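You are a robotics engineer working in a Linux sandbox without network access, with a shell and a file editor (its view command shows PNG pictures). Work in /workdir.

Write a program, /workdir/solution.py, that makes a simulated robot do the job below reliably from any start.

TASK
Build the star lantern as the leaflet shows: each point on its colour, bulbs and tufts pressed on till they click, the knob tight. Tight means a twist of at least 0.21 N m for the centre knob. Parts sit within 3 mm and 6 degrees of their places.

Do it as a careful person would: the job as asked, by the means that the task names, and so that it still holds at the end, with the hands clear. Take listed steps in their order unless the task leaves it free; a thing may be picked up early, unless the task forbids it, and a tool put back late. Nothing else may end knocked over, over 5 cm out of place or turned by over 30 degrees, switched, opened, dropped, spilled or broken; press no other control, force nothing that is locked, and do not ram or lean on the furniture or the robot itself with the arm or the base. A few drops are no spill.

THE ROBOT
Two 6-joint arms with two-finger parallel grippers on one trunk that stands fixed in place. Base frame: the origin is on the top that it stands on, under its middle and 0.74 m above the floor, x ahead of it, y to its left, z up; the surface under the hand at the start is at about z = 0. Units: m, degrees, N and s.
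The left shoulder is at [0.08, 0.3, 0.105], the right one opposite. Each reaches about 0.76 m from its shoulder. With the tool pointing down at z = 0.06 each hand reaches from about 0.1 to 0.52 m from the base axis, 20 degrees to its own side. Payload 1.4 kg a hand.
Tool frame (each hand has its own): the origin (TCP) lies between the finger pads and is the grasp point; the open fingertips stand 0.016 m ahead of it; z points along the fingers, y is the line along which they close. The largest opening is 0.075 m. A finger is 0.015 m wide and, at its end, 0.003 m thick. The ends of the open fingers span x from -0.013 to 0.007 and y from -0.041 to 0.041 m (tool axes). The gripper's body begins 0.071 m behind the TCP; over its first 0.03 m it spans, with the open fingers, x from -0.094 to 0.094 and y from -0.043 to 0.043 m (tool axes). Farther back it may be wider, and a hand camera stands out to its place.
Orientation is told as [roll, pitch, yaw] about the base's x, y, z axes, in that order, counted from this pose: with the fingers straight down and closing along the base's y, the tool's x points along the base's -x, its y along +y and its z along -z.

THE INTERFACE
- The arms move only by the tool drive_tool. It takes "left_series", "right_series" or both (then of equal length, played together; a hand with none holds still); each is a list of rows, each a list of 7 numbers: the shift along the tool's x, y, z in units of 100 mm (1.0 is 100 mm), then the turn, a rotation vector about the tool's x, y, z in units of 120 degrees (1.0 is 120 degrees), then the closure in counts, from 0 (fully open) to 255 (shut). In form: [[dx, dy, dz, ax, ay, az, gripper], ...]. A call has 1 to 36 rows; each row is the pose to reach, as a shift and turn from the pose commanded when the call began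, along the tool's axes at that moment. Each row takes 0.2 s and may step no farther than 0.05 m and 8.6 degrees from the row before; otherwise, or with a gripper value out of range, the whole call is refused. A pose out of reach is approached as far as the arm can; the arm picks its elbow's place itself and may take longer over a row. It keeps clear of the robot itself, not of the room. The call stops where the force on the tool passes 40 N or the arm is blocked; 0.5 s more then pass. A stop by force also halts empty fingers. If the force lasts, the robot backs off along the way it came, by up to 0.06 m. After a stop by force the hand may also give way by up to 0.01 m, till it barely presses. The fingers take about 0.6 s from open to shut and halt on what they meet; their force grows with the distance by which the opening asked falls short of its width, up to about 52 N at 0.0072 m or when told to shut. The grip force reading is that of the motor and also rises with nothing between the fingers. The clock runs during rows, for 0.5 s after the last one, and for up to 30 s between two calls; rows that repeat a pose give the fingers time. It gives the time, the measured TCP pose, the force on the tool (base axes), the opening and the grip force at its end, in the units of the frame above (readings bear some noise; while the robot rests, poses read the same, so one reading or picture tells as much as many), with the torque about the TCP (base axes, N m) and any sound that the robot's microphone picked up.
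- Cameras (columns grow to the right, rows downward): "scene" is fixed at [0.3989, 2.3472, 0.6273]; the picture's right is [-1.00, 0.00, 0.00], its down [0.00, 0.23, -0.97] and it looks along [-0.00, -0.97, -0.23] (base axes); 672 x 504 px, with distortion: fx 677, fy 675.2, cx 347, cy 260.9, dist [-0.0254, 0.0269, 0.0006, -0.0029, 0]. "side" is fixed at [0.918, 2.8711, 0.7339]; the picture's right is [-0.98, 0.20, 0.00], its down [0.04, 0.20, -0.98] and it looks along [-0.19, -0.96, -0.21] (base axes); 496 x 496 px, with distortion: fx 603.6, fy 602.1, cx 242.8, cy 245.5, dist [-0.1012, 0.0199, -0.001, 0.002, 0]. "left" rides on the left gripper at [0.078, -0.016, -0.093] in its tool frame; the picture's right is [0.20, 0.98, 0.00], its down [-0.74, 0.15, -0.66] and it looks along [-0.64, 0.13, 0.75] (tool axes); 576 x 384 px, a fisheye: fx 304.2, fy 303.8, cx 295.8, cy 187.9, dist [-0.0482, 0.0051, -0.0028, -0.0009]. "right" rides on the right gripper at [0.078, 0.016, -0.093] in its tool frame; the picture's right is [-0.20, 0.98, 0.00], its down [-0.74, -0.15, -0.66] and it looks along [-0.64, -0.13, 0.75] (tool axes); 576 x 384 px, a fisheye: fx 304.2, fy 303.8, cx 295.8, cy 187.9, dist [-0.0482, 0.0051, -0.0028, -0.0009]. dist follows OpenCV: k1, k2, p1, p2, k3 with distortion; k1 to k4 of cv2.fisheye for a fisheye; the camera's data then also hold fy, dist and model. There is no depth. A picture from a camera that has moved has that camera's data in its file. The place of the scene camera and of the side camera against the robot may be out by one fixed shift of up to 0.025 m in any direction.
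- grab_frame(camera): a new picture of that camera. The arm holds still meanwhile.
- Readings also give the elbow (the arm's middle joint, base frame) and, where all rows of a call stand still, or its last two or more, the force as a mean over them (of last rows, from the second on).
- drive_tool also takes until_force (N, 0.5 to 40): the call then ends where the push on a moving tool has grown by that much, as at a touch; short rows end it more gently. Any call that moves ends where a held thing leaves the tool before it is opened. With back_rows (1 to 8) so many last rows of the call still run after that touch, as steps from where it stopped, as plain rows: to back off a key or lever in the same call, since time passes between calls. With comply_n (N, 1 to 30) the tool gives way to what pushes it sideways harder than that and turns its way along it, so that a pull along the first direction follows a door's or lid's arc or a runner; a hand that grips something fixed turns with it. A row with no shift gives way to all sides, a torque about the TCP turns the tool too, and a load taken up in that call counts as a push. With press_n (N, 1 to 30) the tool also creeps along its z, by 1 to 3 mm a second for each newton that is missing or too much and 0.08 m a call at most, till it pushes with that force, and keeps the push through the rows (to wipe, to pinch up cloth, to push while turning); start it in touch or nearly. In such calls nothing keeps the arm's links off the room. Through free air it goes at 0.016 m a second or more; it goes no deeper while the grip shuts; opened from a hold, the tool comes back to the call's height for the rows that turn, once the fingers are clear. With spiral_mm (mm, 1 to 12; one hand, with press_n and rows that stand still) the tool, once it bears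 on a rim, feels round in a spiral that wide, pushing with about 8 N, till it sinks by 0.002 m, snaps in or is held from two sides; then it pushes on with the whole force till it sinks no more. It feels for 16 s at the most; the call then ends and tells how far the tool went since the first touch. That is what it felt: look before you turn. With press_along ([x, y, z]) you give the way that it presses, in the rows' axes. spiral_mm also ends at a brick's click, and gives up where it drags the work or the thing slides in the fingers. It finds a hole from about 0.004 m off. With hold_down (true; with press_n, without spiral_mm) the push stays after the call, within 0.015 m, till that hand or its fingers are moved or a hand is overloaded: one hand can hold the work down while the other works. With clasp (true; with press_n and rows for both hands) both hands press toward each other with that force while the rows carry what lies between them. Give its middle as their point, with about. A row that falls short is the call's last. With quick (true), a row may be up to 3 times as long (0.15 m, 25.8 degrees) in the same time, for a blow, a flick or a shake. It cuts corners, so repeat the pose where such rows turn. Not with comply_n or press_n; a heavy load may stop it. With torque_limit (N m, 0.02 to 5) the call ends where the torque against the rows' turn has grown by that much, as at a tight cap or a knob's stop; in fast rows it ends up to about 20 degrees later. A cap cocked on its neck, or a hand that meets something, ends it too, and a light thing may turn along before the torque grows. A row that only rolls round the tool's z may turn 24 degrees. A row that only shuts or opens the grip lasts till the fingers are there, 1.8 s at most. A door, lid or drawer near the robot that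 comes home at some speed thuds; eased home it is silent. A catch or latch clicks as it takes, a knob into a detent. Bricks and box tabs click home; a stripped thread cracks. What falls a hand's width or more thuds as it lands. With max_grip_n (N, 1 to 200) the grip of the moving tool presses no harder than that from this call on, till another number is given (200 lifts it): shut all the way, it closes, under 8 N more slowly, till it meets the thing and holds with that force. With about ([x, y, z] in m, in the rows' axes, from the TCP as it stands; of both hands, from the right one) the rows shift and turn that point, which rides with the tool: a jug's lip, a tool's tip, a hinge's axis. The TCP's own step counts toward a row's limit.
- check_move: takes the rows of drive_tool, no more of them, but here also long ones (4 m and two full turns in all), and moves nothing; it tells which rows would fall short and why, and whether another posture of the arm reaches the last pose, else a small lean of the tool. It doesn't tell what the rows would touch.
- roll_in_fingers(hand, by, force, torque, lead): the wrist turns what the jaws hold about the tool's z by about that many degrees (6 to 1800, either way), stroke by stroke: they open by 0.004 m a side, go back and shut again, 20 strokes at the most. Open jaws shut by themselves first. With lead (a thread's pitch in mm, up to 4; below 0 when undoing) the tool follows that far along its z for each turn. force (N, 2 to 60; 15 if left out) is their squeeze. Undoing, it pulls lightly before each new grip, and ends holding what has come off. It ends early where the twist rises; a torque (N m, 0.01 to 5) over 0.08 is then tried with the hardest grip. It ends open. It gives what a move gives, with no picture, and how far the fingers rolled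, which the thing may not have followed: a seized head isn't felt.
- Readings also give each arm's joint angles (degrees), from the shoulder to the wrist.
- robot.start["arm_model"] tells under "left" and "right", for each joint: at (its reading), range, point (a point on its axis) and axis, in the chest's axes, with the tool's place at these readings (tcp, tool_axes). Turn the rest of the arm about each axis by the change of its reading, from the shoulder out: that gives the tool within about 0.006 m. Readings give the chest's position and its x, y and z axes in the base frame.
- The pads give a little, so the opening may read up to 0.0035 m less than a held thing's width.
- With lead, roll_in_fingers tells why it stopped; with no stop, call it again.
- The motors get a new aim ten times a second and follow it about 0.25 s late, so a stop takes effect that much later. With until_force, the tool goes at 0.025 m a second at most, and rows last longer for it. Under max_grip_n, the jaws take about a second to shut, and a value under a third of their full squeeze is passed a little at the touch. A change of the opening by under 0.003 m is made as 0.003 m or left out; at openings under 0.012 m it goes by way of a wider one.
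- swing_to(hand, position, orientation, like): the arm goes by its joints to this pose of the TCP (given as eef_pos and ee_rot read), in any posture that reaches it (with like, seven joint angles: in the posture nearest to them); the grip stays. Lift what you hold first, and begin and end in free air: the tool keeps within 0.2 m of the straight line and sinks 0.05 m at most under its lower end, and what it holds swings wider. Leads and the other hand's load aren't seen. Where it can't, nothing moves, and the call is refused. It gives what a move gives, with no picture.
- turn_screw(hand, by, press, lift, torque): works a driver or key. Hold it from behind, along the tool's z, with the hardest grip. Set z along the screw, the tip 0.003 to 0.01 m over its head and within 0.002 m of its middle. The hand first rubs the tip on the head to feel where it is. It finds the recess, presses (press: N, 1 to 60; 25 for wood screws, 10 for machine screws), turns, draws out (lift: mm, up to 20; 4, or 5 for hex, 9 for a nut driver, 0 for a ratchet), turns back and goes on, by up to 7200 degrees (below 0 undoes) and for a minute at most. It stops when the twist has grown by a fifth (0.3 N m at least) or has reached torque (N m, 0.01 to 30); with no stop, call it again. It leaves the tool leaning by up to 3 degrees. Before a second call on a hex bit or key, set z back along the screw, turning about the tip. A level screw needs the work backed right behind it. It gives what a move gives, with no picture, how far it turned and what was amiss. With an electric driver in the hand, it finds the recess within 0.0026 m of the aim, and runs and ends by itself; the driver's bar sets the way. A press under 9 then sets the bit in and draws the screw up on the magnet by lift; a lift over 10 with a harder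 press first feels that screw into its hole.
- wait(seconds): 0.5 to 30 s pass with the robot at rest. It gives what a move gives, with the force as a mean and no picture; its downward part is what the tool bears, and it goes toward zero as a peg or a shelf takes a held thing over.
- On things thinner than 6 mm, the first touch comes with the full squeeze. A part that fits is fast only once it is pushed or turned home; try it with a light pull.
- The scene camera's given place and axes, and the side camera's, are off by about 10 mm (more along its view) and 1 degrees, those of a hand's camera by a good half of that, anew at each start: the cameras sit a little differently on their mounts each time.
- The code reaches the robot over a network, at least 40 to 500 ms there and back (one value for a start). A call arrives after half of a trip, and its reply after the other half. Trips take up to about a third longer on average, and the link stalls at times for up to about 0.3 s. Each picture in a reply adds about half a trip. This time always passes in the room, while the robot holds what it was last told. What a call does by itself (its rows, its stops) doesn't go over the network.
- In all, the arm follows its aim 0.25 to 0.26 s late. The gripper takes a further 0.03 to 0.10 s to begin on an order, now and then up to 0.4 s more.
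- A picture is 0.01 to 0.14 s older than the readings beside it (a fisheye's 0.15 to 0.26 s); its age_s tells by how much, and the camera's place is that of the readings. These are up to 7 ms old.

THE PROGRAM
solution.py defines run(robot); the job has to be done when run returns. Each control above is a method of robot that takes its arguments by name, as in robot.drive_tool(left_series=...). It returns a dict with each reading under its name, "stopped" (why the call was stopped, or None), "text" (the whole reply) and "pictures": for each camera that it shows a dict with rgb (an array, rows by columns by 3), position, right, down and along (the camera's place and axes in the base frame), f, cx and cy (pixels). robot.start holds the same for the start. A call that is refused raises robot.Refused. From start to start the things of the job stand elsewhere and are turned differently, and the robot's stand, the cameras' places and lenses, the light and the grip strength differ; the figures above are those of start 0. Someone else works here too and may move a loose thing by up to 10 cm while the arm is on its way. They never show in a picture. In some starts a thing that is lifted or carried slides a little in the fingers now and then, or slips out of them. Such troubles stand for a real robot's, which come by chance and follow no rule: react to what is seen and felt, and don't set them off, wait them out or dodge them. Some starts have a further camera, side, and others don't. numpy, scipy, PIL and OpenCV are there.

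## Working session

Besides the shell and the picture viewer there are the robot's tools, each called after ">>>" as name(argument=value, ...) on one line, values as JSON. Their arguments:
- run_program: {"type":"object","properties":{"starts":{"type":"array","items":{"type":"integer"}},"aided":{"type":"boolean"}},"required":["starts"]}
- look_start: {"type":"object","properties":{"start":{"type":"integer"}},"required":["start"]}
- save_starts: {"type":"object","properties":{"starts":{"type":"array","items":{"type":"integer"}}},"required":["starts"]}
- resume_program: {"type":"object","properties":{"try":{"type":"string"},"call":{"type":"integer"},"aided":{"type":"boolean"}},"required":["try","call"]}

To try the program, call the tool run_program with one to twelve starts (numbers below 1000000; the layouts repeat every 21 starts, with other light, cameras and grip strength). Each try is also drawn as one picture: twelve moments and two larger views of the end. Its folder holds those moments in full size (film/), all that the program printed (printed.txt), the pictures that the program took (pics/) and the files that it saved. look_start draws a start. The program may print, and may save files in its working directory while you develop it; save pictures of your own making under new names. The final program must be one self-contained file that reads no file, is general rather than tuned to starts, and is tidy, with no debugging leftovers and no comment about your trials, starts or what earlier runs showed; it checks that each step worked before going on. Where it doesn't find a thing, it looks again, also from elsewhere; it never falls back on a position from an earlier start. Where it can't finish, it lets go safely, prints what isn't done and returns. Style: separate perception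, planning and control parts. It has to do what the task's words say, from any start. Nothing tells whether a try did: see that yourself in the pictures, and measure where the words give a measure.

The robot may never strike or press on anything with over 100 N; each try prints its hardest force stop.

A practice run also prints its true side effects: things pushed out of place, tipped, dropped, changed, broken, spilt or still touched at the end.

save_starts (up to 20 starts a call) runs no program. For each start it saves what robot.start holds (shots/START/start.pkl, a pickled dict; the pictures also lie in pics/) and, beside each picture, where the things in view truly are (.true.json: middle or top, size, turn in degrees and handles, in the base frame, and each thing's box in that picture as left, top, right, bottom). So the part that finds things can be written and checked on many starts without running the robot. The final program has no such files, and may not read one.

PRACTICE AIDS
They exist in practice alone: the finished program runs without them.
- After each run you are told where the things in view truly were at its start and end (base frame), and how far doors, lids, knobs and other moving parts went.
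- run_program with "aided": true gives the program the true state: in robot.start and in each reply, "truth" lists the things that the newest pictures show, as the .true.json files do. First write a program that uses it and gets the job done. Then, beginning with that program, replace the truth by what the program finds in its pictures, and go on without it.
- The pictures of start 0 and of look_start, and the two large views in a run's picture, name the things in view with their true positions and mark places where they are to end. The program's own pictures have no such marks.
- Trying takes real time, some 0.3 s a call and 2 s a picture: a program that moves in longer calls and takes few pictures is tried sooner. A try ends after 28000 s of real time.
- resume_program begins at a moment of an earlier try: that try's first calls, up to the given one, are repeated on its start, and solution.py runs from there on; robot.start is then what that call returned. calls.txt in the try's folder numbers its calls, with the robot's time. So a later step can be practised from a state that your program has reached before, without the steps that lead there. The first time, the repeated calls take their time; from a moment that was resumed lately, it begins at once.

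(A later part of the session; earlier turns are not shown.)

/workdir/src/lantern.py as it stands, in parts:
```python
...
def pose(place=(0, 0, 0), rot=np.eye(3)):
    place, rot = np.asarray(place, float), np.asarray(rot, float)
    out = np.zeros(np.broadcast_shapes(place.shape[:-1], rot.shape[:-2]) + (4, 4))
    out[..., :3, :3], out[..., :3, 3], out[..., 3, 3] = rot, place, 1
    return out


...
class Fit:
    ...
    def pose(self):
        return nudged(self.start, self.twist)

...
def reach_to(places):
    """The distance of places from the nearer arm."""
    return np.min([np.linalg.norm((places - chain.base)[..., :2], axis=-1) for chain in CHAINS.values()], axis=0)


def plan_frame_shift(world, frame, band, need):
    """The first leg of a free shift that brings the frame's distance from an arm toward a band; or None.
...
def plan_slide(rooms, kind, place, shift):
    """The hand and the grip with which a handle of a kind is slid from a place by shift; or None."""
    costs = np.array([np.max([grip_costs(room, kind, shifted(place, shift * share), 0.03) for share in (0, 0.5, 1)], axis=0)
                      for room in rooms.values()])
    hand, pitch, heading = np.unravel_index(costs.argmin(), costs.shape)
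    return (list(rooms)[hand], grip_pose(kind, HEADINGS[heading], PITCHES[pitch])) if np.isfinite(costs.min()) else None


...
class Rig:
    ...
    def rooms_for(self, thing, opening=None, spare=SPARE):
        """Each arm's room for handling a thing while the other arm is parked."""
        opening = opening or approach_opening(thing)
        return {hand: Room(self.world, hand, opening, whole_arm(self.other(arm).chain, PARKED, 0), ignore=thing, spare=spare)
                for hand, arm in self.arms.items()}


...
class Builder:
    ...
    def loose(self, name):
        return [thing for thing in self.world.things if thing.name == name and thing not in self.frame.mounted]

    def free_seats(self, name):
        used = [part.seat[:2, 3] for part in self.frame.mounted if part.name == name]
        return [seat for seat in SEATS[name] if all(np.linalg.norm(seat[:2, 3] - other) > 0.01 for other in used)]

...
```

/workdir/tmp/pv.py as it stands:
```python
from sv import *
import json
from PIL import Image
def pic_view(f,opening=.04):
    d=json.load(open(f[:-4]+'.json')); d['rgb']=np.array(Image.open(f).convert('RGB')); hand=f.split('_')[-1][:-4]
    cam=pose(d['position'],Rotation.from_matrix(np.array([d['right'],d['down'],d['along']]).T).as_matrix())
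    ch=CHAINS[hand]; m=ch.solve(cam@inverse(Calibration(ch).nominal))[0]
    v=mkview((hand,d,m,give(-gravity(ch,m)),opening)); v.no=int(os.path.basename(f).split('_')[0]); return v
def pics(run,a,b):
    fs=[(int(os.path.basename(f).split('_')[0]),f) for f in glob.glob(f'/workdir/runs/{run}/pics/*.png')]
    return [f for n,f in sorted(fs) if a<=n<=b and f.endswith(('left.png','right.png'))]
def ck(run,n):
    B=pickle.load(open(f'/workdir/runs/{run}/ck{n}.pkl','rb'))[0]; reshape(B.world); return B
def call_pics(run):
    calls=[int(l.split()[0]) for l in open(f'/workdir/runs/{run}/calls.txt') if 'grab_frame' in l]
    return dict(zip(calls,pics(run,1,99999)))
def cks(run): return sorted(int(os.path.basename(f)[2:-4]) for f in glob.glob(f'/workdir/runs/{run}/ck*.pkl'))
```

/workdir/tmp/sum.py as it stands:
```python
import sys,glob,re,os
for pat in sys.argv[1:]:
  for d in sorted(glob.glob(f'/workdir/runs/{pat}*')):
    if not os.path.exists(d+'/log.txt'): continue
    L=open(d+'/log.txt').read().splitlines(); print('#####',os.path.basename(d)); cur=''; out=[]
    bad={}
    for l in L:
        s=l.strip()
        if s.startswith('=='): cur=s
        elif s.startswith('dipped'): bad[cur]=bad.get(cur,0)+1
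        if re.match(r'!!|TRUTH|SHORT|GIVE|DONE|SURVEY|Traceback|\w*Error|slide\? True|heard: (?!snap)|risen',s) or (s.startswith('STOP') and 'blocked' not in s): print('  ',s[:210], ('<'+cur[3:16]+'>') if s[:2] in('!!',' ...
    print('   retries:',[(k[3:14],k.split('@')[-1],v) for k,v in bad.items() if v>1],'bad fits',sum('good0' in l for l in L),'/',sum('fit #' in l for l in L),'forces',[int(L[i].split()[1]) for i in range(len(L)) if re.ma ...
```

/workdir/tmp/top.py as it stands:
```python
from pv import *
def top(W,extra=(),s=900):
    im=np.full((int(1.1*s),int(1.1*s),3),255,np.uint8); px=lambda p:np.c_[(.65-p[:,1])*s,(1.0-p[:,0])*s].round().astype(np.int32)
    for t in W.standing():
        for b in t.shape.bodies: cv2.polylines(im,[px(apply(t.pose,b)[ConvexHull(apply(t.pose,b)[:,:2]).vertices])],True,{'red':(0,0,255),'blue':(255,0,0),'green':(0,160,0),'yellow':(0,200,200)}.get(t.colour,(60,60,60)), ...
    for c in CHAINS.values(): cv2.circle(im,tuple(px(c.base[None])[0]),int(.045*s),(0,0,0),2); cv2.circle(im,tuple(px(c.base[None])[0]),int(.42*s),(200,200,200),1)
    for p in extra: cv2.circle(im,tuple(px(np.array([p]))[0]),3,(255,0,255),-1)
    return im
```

>>> run_program(starts=[114,135,127,142,145,131,136,140])

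```text
start 114: the program ran to its end; ended at 2716 s after 1370 calls; force stops 2, the hardest at 40 N; side effects: none; picture: runs/046_start114/film.png
truly, at the start (base frame, m): star frame middle [0.536, -0.028, 0.039], turned 177.0 degrees; red star point middle [0.791, 0.003, 0.032], turned 4.0 degrees; yellow star point middle [0.321, -0.068, 0.032], turned -93.0 degrees; green star point middle [0.789, -0.109, 0.032], turned 4.0 degrees; blue star point middle [0.781, 0.17, 0.032], turned -15.0 degrees; white star point middle [0.203, -0.065, 0.032], turned -81.0 degrees; centre rosette middle [0.078, -0.133, 0.009], turned 175.0 degrees; lantern bulb middle [0.328, 0.162, 0.022], turned 166.0 degrees; lantern bulb middle [0.287, 0.173, 0.022], turned 166.0 degrees; lantern bulb middle [0.246, 0.183, 0.022], turned 166.0 degrees; lantern bulb middle [0.206, 0.194, 0.022], turned 166.0 degrees; lantern bulb middle [0.165, 0.204, 0.022], turned 166.0 degrees; tinsel tuft middle [0.336, 0.053, 0.014], turned 164.0 degrees; tinsel tuft middle [0.285, 0.086, 0.014], turned 161.0 degrees; tinsel tuft middle [0.233, 0.048, 0.014], turned -172.0 degrees; tinsel tuft middle [0.121, -0.022, 0.014], turned -179.0 degrees
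truly, at the end (base frame, m): star frame middle [0.521, 0.116, 0.039], turned 158.0 degrees; red star point middle [0.492, 0.042, 0.038], turned -112.0 degrees; yellow star point middle [0.44, 0.128, 0.038], turned 176.0 degrees; green star point middle [0.503, 0.204, 0.038], turned 104.0 degrees; blue star point middle [0.596, 0.167, 0.038], turned 32.0 degrees; white star point middle [0.589, 0.067, 0.038], turned -40.0 degrees; centre rosette middle [0.523, 0.121, 0.062], turned -91.0 degrees; tinsel tuft middle [0.556, -0.009, 0.025], turned -167.0 degrees; tinsel tuft middle [0.409, 0.05, 0.025], turned 178.0 degrees; tinsel tuft middle [0.574, 0.247, 0.025], turned -116.0 degrees; tinsel tuft middle [0.121, -0.022, 0.014], turned -179.0 degrees; tinsel tuft middle [0.42, 0.208, 0.025], turned -104.0 degrees; centre knob middle [0.523, 0.122, 0.081], turned 109.0 degrees; bulb block middle [0.248, 0.183, 0.008], turned 166.0 degrees; lantern leaflet middle [0.55, -0.314, 0.133], turned -180.0 degrees

start 135: the program ran to its end; ended at 2220 s after 1117 calls; force stops 6, the hardest at 40 N; side effects: none; picture: runs/046_start135/film.png
truly, at the start (base frame, m): star frame middle [0.536, -0.028, 0.039], turned 177.0 degrees; red star point middle [0.791, 0.003, 0.032], turned 4.0 degrees; yellow star point middle [0.321, -0.068, 0.032], turned -93.0 degrees; green star point middle [0.789, -0.109, 0.032], turned 4.0 degrees; blue star point middle [0.781, 0.17, 0.032], turned -15.0 degrees; white star point middle [0.203, -0.065, 0.032], turned -81.0 degrees; centre rosette middle [0.078, -0.133, 0.009], turned 175.0 degrees; lantern bulb middle [0.328, 0.162, 0.022], turned 166.0 degrees; lantern bulb middle [0.287, 0.173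, 0.022], turned 166.0 degrees; lantern bulb middle [0.246, 0.183, 0.022], turned 166.0 degrees; lantern bulb middle [0.206, 0.194, 0.022], turned 166.0 degrees; tinsel tuft middle [0.336, 0.053, 0.014], turned 164.0 degrees; tinsel tuft middle [0.285, 0.086, 0.014], turned 161.0 degrees; tinsel tuft middle [0.233, 0.048, 0.014], turned -172.0 degrees; tinsel tuft middle [0.121, -0.022, 0.014], turned -179.0 degrees; tinsel tuft middle [0.153, 0.059, 0.014], turned -156.0 degrees
truly, at the end (base frame, m): star frame middle [0.519, 0.116, 0.039], turned 161.0 degrees; red star point middle [0.494, 0.042, 0.038], turned -109.0 degrees; yellow star point middle [0.437, 0.123, 0.038], turned 179.0 degrees; green star point middle [0.497, 0.204, 0.038], turned 107.0 degrees; blue star point middle [0.591, 0.171, 0.038], turned 36.0 degrees; white star point middle [0.589, 0.071, 0.038], turned -37.0 degrees; centre rosette middle [0.521, 0.122, 0.062], turned -85.0 degrees; tinsel tuft middle [0.561, -0.007, 0.025], turned -164.0 degrees; tinsel tuft middle [0.411, 0.045, 0.025], turned 166.0 degrees; tinsel tuft middle [0.565, 0.25, 0.025], turned -115.0 degrees; tinsel tuft middle [0.121, -0.022, 0.014], turned -179.0 degrees; tinsel tuft middle [0.413, 0.204, 0.025], turned -118.0 degrees; centre knob middle [0.521, 0.122, 0.081], turned -147.0 degrees; bulb block middle [0.245, 0.183, 0.008], turned 166.0 degrees; lantern leaflet middle [0.55, -0.314, 0.133], turned -180.0 degrees

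start 127: the program ran to its end; ended at 2141 s after 1166 calls; force stops 0; side effects: none; picture: runs/046_start127/film.png
truly, at the start (base frame, m): star frame middle [0.51, -0.065, 0.039], turned -179.0 degrees; red star point middle [0.786, -0.045, 0.032], turned 0.0 degrees; yellow star point middle [0.284, -0.149, 0.032], turned -86.0 degrees; green star point middle [0.765, -0.179, 0.032], turned 1.0 degrees; blue star point middle [0.741, 0.077, 0.032], turned 0.0 degrees; white star point middle [0.179, -0.225, 0.032], turned -96.0 degrees; centre rosette middle [0.066, -0.129, 0.009], turned 170.0 degrees; lantern bulb middle [0.313, 0.097, 0.022], turned 158.0 degrees; lantern bulb middle [0.274, 0.113, 0.022], turned 158.0 degrees; lantern bulb middle [0.236, 0.129, 0.022], turned 158.0 degrees; lantern bulb middle [0.197, 0.145, 0.022], turned 158.0 degrees; tinsel tuft middle [0.298, 0.024, 0.014], turned -151.0 degrees; tinsel tuft middle [0.234, 0.016, 0.014], turned -176.0 degrees; tinsel tuft middle [0.153, 0.041, 0.014], turned 168.0 degrees; tinsel tuft middle [0.154, -0.052, 0.014], turned 166.0 degrees; tinsel tuft middle [0.044, 0.071, 0.014], turned -166.0 degrees
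truly, at the end (base frame, m): star frame middle [0.448, -0.084, 0.039], turned -173.0 degrees; red star point middle [0.457, -0.162, 0.038], turned -83.0 degrees; yellow star point middle [0.37, -0.113, 0.038], turned -155.0 degrees; green star point middle [0.388, -0.015, 0.038], turned 133.0 degrees; blue star point middle [0.487, -0.002, 0.038], turned 61.0 degrees; white star point middle [0.528, -0.093, 0.038], turned -11.0 degrees; centre rosette middle [0.447, -0.077, 0.062], turned 148.0 degrees; tinsel tuft middle [0.539, -0.176, 0.025], turned 162.0 degrees; tinsel tuft middle [0.569, -0.02, 0.025], turned -150.0 degrees; tinsel tuft middle [0.314, -0.052, 0.025], turned -170.0 degrees; tinsel tuft middle [0.382, -0.195, 0.025], turned 106.0 degrees; tinsel tuft middle [0.43, 0.057, 0.025], turned -84.0 degrees; centre knob middle [0.447, -0.077, 0.081], turned -60.0 degrees; bulb block middle [0.236, 0.129, 0.008], turned 158.0 degrees; lantern leaflet middle [0.529, -0.352, 0.133], turned -179.0 degrees

start 142: the program ran to its end; ended at 4045 s after 1570 calls; force stops 0; side effects: none; picture: runs/046_start142/film.png
truly, at the start (base frame, m): star frame middle [0.482, -0.041, 0.039], turned 179.0 degrees; red star point middle [0.789, -0.043, 0.032], turned 5.0 degrees; yellow star point middle [0.265, -0.116, 0.032], turned -98.0 degrees; green star point middle [0.761, -0.168, 0.032], turned -3.0 degrees; blue star point middle [0.757, 0.083, 0.032], turned -2.0 degrees; white star point middle [0.146, -0.122, 0.032], turned -91.0 degrees; centre rosette middle [0.038, -0.117, 0.009], turned 169.0 degrees; lantern bulb middle [0.357, 0.162, 0.022], turned 163.0 degrees; lantern bulb middle [0.317, 0.175, 0.022],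 turned 163.0 degrees; lantern bulb middle [0.277, 0.187, 0.022], turned 163.0 degrees; lantern bulb middle [0.236, 0.2, 0.022], turned 163.0 degrees; lantern bulb middle [0.196, 0.212, 0.022], turned 163.0 degrees; tinsel tuft middle [0.286, 0.031, 0.014], turned 165.0 degrees; tinsel tuft middle [0.23, 0.052, 0.014], turned -167.0 degrees; tinsel tuft middle [0.222, 0.005, 0.014], turned 171.0 degrees; tinsel tuft middle [0.172, 0.094, 0.014], turned -155.0 degrees
truly, at the end (base frame, m): star frame middle [0.418, -0.062, 0.039], turned 179.0 degrees; red star point middle [0.417, -0.141, 0.038], turned -91.0 degrees; yellow star point middle [0.337, -0.081, 0.038], turned -163.0 degrees; green star point middle [0.761, -0.168, 0.032], turned -3.0 degrees; blue star point middle [0.757, 0.083, 0.032], turned -2.0 degrees; white star point middle [0.244, 0.055, 0.026], turned 46.0 degrees; centre rosette middle [0.038, -0.117, 0.009], turned 169.0 degrees; lantern bulb middle [0.458, -0.003, 0.03], turned 155.0 degrees; lantern bulb middle [0.481, -0.077, 0.03], turned 128.0 degrees; lantern bulb middle [0.381, -0.002, 0.03], turned 123.0 degrees; tinsel tuft middle [0.297, 0.045, 0.014], turned -177.0 degrees; tinsel tuft middle [0.181, 0.037, 0.014], turned -118.0 degrees; tinsel tuft middle [0.163, 0.056, 0.014], turned -111.0 degrees; tinsel tuft middle [0.172, 0.094, 0.014], turned -155.0 degrees; tinsel tuft middle [0.103, 0.09, 0.014], turned 144.0 degrees; centre knob middle [0.042, 0.12, 0.011], turned -146.0 degrees

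start 145: the program ran to its end; ended at 2700 s after 1517 calls; force stops 1, the hardest at 48 N; side effects: none; picture: runs/046_start145/film.png
truly, at the start (base frame, m): star frame middle [0.501, -0.072, 0.039], turned -178.0 degrees; red star point middle [0.8, -0.033, 0.032], turned 5.0 degrees; yellow star point middle [0.273, -0.143, 0.032], turned -101.0 degrees; green star point middle [0.752, -0.177, 0.032], turned 12.0 degrees; blue star point middle [0.729, 0.172, 0.032], turned 2.0 degrees; white star point middle [0.153, -0.136, 0.032], turned -98.0 degrees; centre rosette middle [-0.001, -0.12, 0.009], turned -160.0 degrees; lantern bulb middle [0.252, 0.166, 0.022], turned -158.0 degrees; lantern bulb middle [0.213, 0.15, 0.022], turned -158.0 degrees; lantern bulb middle [0.175, 0.134, 0.022], turned -158.0 degrees; lantern bulb middle [0.136, 0.118, 0.022], turned -158.0 degrees; lantern bulb middle [0.097, 0.102, 0.022], turned -158.0 degrees; tinsel tuft middle [0.422, 0.123, 0.014], turned -155.0 degrees; tinsel tuft middle [0.312, -0.017, 0.014], turned 154.0 degrees; tinsel tuft middle [0.197, 0.045, 0.014], turned 163.0 degrees; tinsel tuft middle [0.125, 0.047, 0.014], turned -167.0 degrees
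truly, at the end (base frame, m): star frame middle [0.432, -0.2, 0.039], turned -131.0 degrees; red star point middle [0.492, -0.252, 0.038], turned -41.0 degrees; yellow star point middle [0.395, -0.274, 0.038], turned -113.0 degrees; green star point middle [0.345, -0.189, 0.038], turned 175.0 degrees; blue star point middle [0.409, -0.114, 0.038], turned 103.0 degrees; white star point middle [0.5, -0.152, 0.038], turned 31.0 degrees; centre rosette middle [0.428, -0.196, 0.062], turned 143.0 degrees; tinsel tuft middle [0.325, -0.108, 0.025], turned 179.0 degrees; tinsel tuft middle [0.458, -0.327, 0.025], turned 106.0 degrees; tinsel tuft middle [0.312, -0.266, 0.025], turned 74.0 degrees; tinsel tuft middle [0.562, -0.207, 0.025], turned 144.0 degrees; tinsel tuft middle [0.48, -0.072, 0.025], turned 48.0 degrees; centre knob middle [0.428, -0.196, 0.081], turned 68.0 degrees; bulb block middle [0.175, 0.134, 0.008], turned -158.0 degrees

start 131: the program ran to its end; ended at 1816 s after 1103 calls; force stops 0; side effects: none; picture: runs/046_start131/film.png
truly, at the start (base frame, m): star frame middle [0.36, 0.282, 0.039], turned -91.0 degrees; red star point middle [0.341, 0.603, 0.032], turned 78.0 degrees; yellow star point middle [0.466, 0.063, 0.032], turned -3.0 degrees; green star point middle [0.456, 0.603, 0.032], turned 98.0 degrees; blue star point middle [0.195, 0.527, 0.032], turned 103.0 degrees; white star point middle [0.518, -0.057, 0.032], turned 2.0 degrees; centre rosette middle [0.397, -0.169, 0.009], turned -98.0 degrees; tinsel tuft middle [0.264, 0.081, 0.014], turned -95.0 degrees; tinsel tuft middle [0.358, 0.092, 0.014], turned -112.0 degrees; tinsel tuft middle [0.387, -0.046, 0.014], turned -99.0 degrees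; tinsel tuft middle [0.269, 0.033, 0.014], turned -87.0 degrees; tinsel tuft middle [0.216, -0.012, 0.014], turned -124.0 degrees; centre knob middle [0.247, -0.073, 0.011], turned -76.0 degrees; lantern leaflet middle [0.645, 0.369, 0.133], turned -86.0 degrees; bulb block middle [0.129, 0.0, 0.008], turned -109.0 degrees
truly, at the end (base frame, m): star frame middle [0.337, 0.33, 0.039], turned -89.0 degrees; red star point middle [0.416, 0.331, 0.038], turned 1.0 degrees; yellow star point middle [0.358, 0.249, 0.038], turned -71.0 degrees; green star point middle [0.264, 0.279, 0.038], turned -143.0 degrees; blue star point middle [0.262, 0.378, 0.038], turned 145.0 degrees; white star point middle [0.356, 0.411, 0.038], turned 73.0 degrees; centre rosette middle [0.331, 0.33, 0.062], turned -22.0 degrees; tinsel tuft middle [0.441, 0.252, 0.025], turned -71.0 degrees; tinsel tuft middle [0.439, 0.411, 0.025], turned -75.0 degrees; tinsel tuft middle [0.288, 0.458, 0.025], turned -21.0 degrees; tinsel tuft middle [0.196, 0.328, 0.025], turned 20.0 degrees; tinsel tuft middle [0.291, 0.201, 0.025], turned -82.0 degrees; centre knob middle [0.331, 0.33, 0.081], turned -121.0 degrees; bulb block middle [0.129, 0.002, 0.008], turned -109.0 degrees; lantern leaflet middle [0.645, 0.369, 0.133], turned -86.0 degrees

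start 136: the program ran to its end; ended at 1700 s after 942 calls; force stops 0; side effects: none; picture: runs/046_start136/film.png
truly, at the start (base frame, m): star frame middle [0.292, 0.361, 0.039], turned -85.0 degrees; red star point middle [0.295, 0.608, 0.032], turned 95.0 degrees; yellow star point middle [0.389, 0.116, 0.032], turned -10.0 degrees; green star point middle [0.436, 0.617, 0.032], turned 87.0 degrees; blue star point middle [0.188, 0.663, 0.032], turned 97.0 degrees; white star point middle [0.424, -0.004, 0.032], turned -3.0 degrees; centre rosette middle [0.404, -0.122, 0.009], turned -119.0 degrees; lantern bulb middle [0.082, 0.134, 0.022], turned -75.0 degrees; lantern bulb middle [0.093, 0.094, 0.022], turned -75.0 degrees; lantern bulb middle [0.104, 0.053, 0.022], turned -75.0 degrees; tinsel tuft middle [0.23, 0.142, 0.014], turned -64.0 degrees; tinsel tuft middle [0.289, 0.152, 0.014], turned -87.0 degrees; tinsel tuft middle [0.221, 0.083, 0.014], turned -97.0 degrees; tinsel tuft middle [0.238, 0.013, 0.014], turned -100.0 degrees; tinsel tuft middle [0.254, -0.089, 0.014], turned -63.0 degrees; centre knob middle [0.184, 0.017, 0.011], turned -92.0 degrees
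truly, at the end (base frame, m): star frame middle [0.321, 0.413, 0.039], turned -84.0 degrees; red star point middle [0.4, 0.422, 0.038], turned 6.0 degrees; yellow star point middle [0.35, 0.335, 0.038], turned -66.0 degrees; green star point middle [0.253, 0.356, 0.038], turned -138.0 degrees; blue star point middle [0.242, 0.455, 0.038], turned 150.0 degrees; white star point middle [0.333, 0.496, 0.038], turned 78.0 degrees; centre rosette middle [0.315, 0.413, 0.062], turned -36.0 degrees; lantern bulb middle [0.266, 0.369, 0.03], turned 26.0 degrees; lantern bulb middle [0.329, 0.477, 0.03], turned 19.0 degrees; tinsel tuft middle [0.287, 0.281, 0.025], turned -38.0 degrees; tinsel tuft middle [0.26, 0.536, 0.025], turned 17.0 degrees; tinsel tuft middle [0.18, 0.399, 0.025], turned 42.0 degrees; tinsel tuft middle [0.432, 0.345, 0.025], turned -17.0 degrees; centre knob middle [0.315, 0.413, 0.081], turned -158.0 degrees; lantern leaflet middle [0.603, 0.411, 0.133], turned -92.0 degrees; bulb block middle [0.103, 0.054, 0.008], turned -75.0 degrees

start 140: the program ran to its end; ended at 1513 s after 876 calls; force stops 0; side effects: none; picture: runs/046_start140/film.png
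truly, at the start (base frame, m): star frame middle [0.298, 0.363, 0.039], turned -91.0 degrees; red star point middle [0.29, 0.613, 0.032], turned 96.0 degrees; yellow star point middle [0.389, 0.147, 0.032], turned -1.0 degrees; green star point middle [0.458, 0.635, 0.032], turned 69.0 degrees; blue star point middle [0.171, 0.614, 0.032], turned 103.0 degrees; white star point middle [0.356, 0.019, 0.032], turned 0.0 degrees; centre rosette middle [0.406, -0.125, 0.009], turned -73.0 degrees; lantern bulb middle [0.114, 0.145, 0.022], turned -83.0 degrees; lantern bulb middle [0.119, 0.103, 0.022], turned -83.0 degrees; lantern bulb middle [0.124, 0.061, 0.022], turned -83.0 degrees; lantern bulb middle [0.129, 0.019, 0.022], turned -83.0 degrees; lantern bulb middle [0.133, -0.022, 0.022], turned -83.0 degrees; tinsel tuft middle [0.265, 0.181, 0.014], turned -91.0 degrees; tinsel tuft middle [0.248, 0.113, 0.014], turned -111.0 degrees; tinsel tuft middle [0.245, 0.023, 0.014], turned -78.0 degrees; tinsel tuft middle [0.215, -0.029, 0.014], turned -107.0 degrees
truly, at the end (base frame, m): star frame middle [0.295, 0.409, 0.039], turned -90.0 degrees; red star point middle [0.374, 0.41, 0.038], turned 0.0 degrees; yellow star point middle [0.315, 0.329, 0.038], turned -73.0 degrees; green star point middle [0.221, 0.359, 0.038], turned -144.0 degrees; blue star point middle [0.221, 0.459, 0.038], turned 144.0 degrees; white star point middle [0.315, 0.49, 0.038], turned 72.0 degrees; centre rosette middle [0.288, 0.409, 0.062], turned -1.0 degrees; lantern bulb middle [0.355, 0.409, 0.03], turned -41.0 degrees; lantern bulb middle [0.235, 0.37, 0.03], turned 12.0 degrees; lantern bulb middle [0.309, 0.346, 0.03], turned 9.0 degrees; lantern bulb middle [0.309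, 0.472, 0.03], turned 34.0 degrees; lantern bulb middle [0.235, 0.448, 0.03], turned 61.0 degrees; tinsel tuft middle [0.398, 0.489, 0.025], turned -53.0 degrees; tinsel tuft middle [0.247, 0.538, 0.025], turned -18.0 degrees; tinsel tuft middle [0.154, 0.409, 0.025], turned 71.0 degrees; tinsel tuft middle [0.247, 0.281, 0.025], turned -35.0 degrees
```

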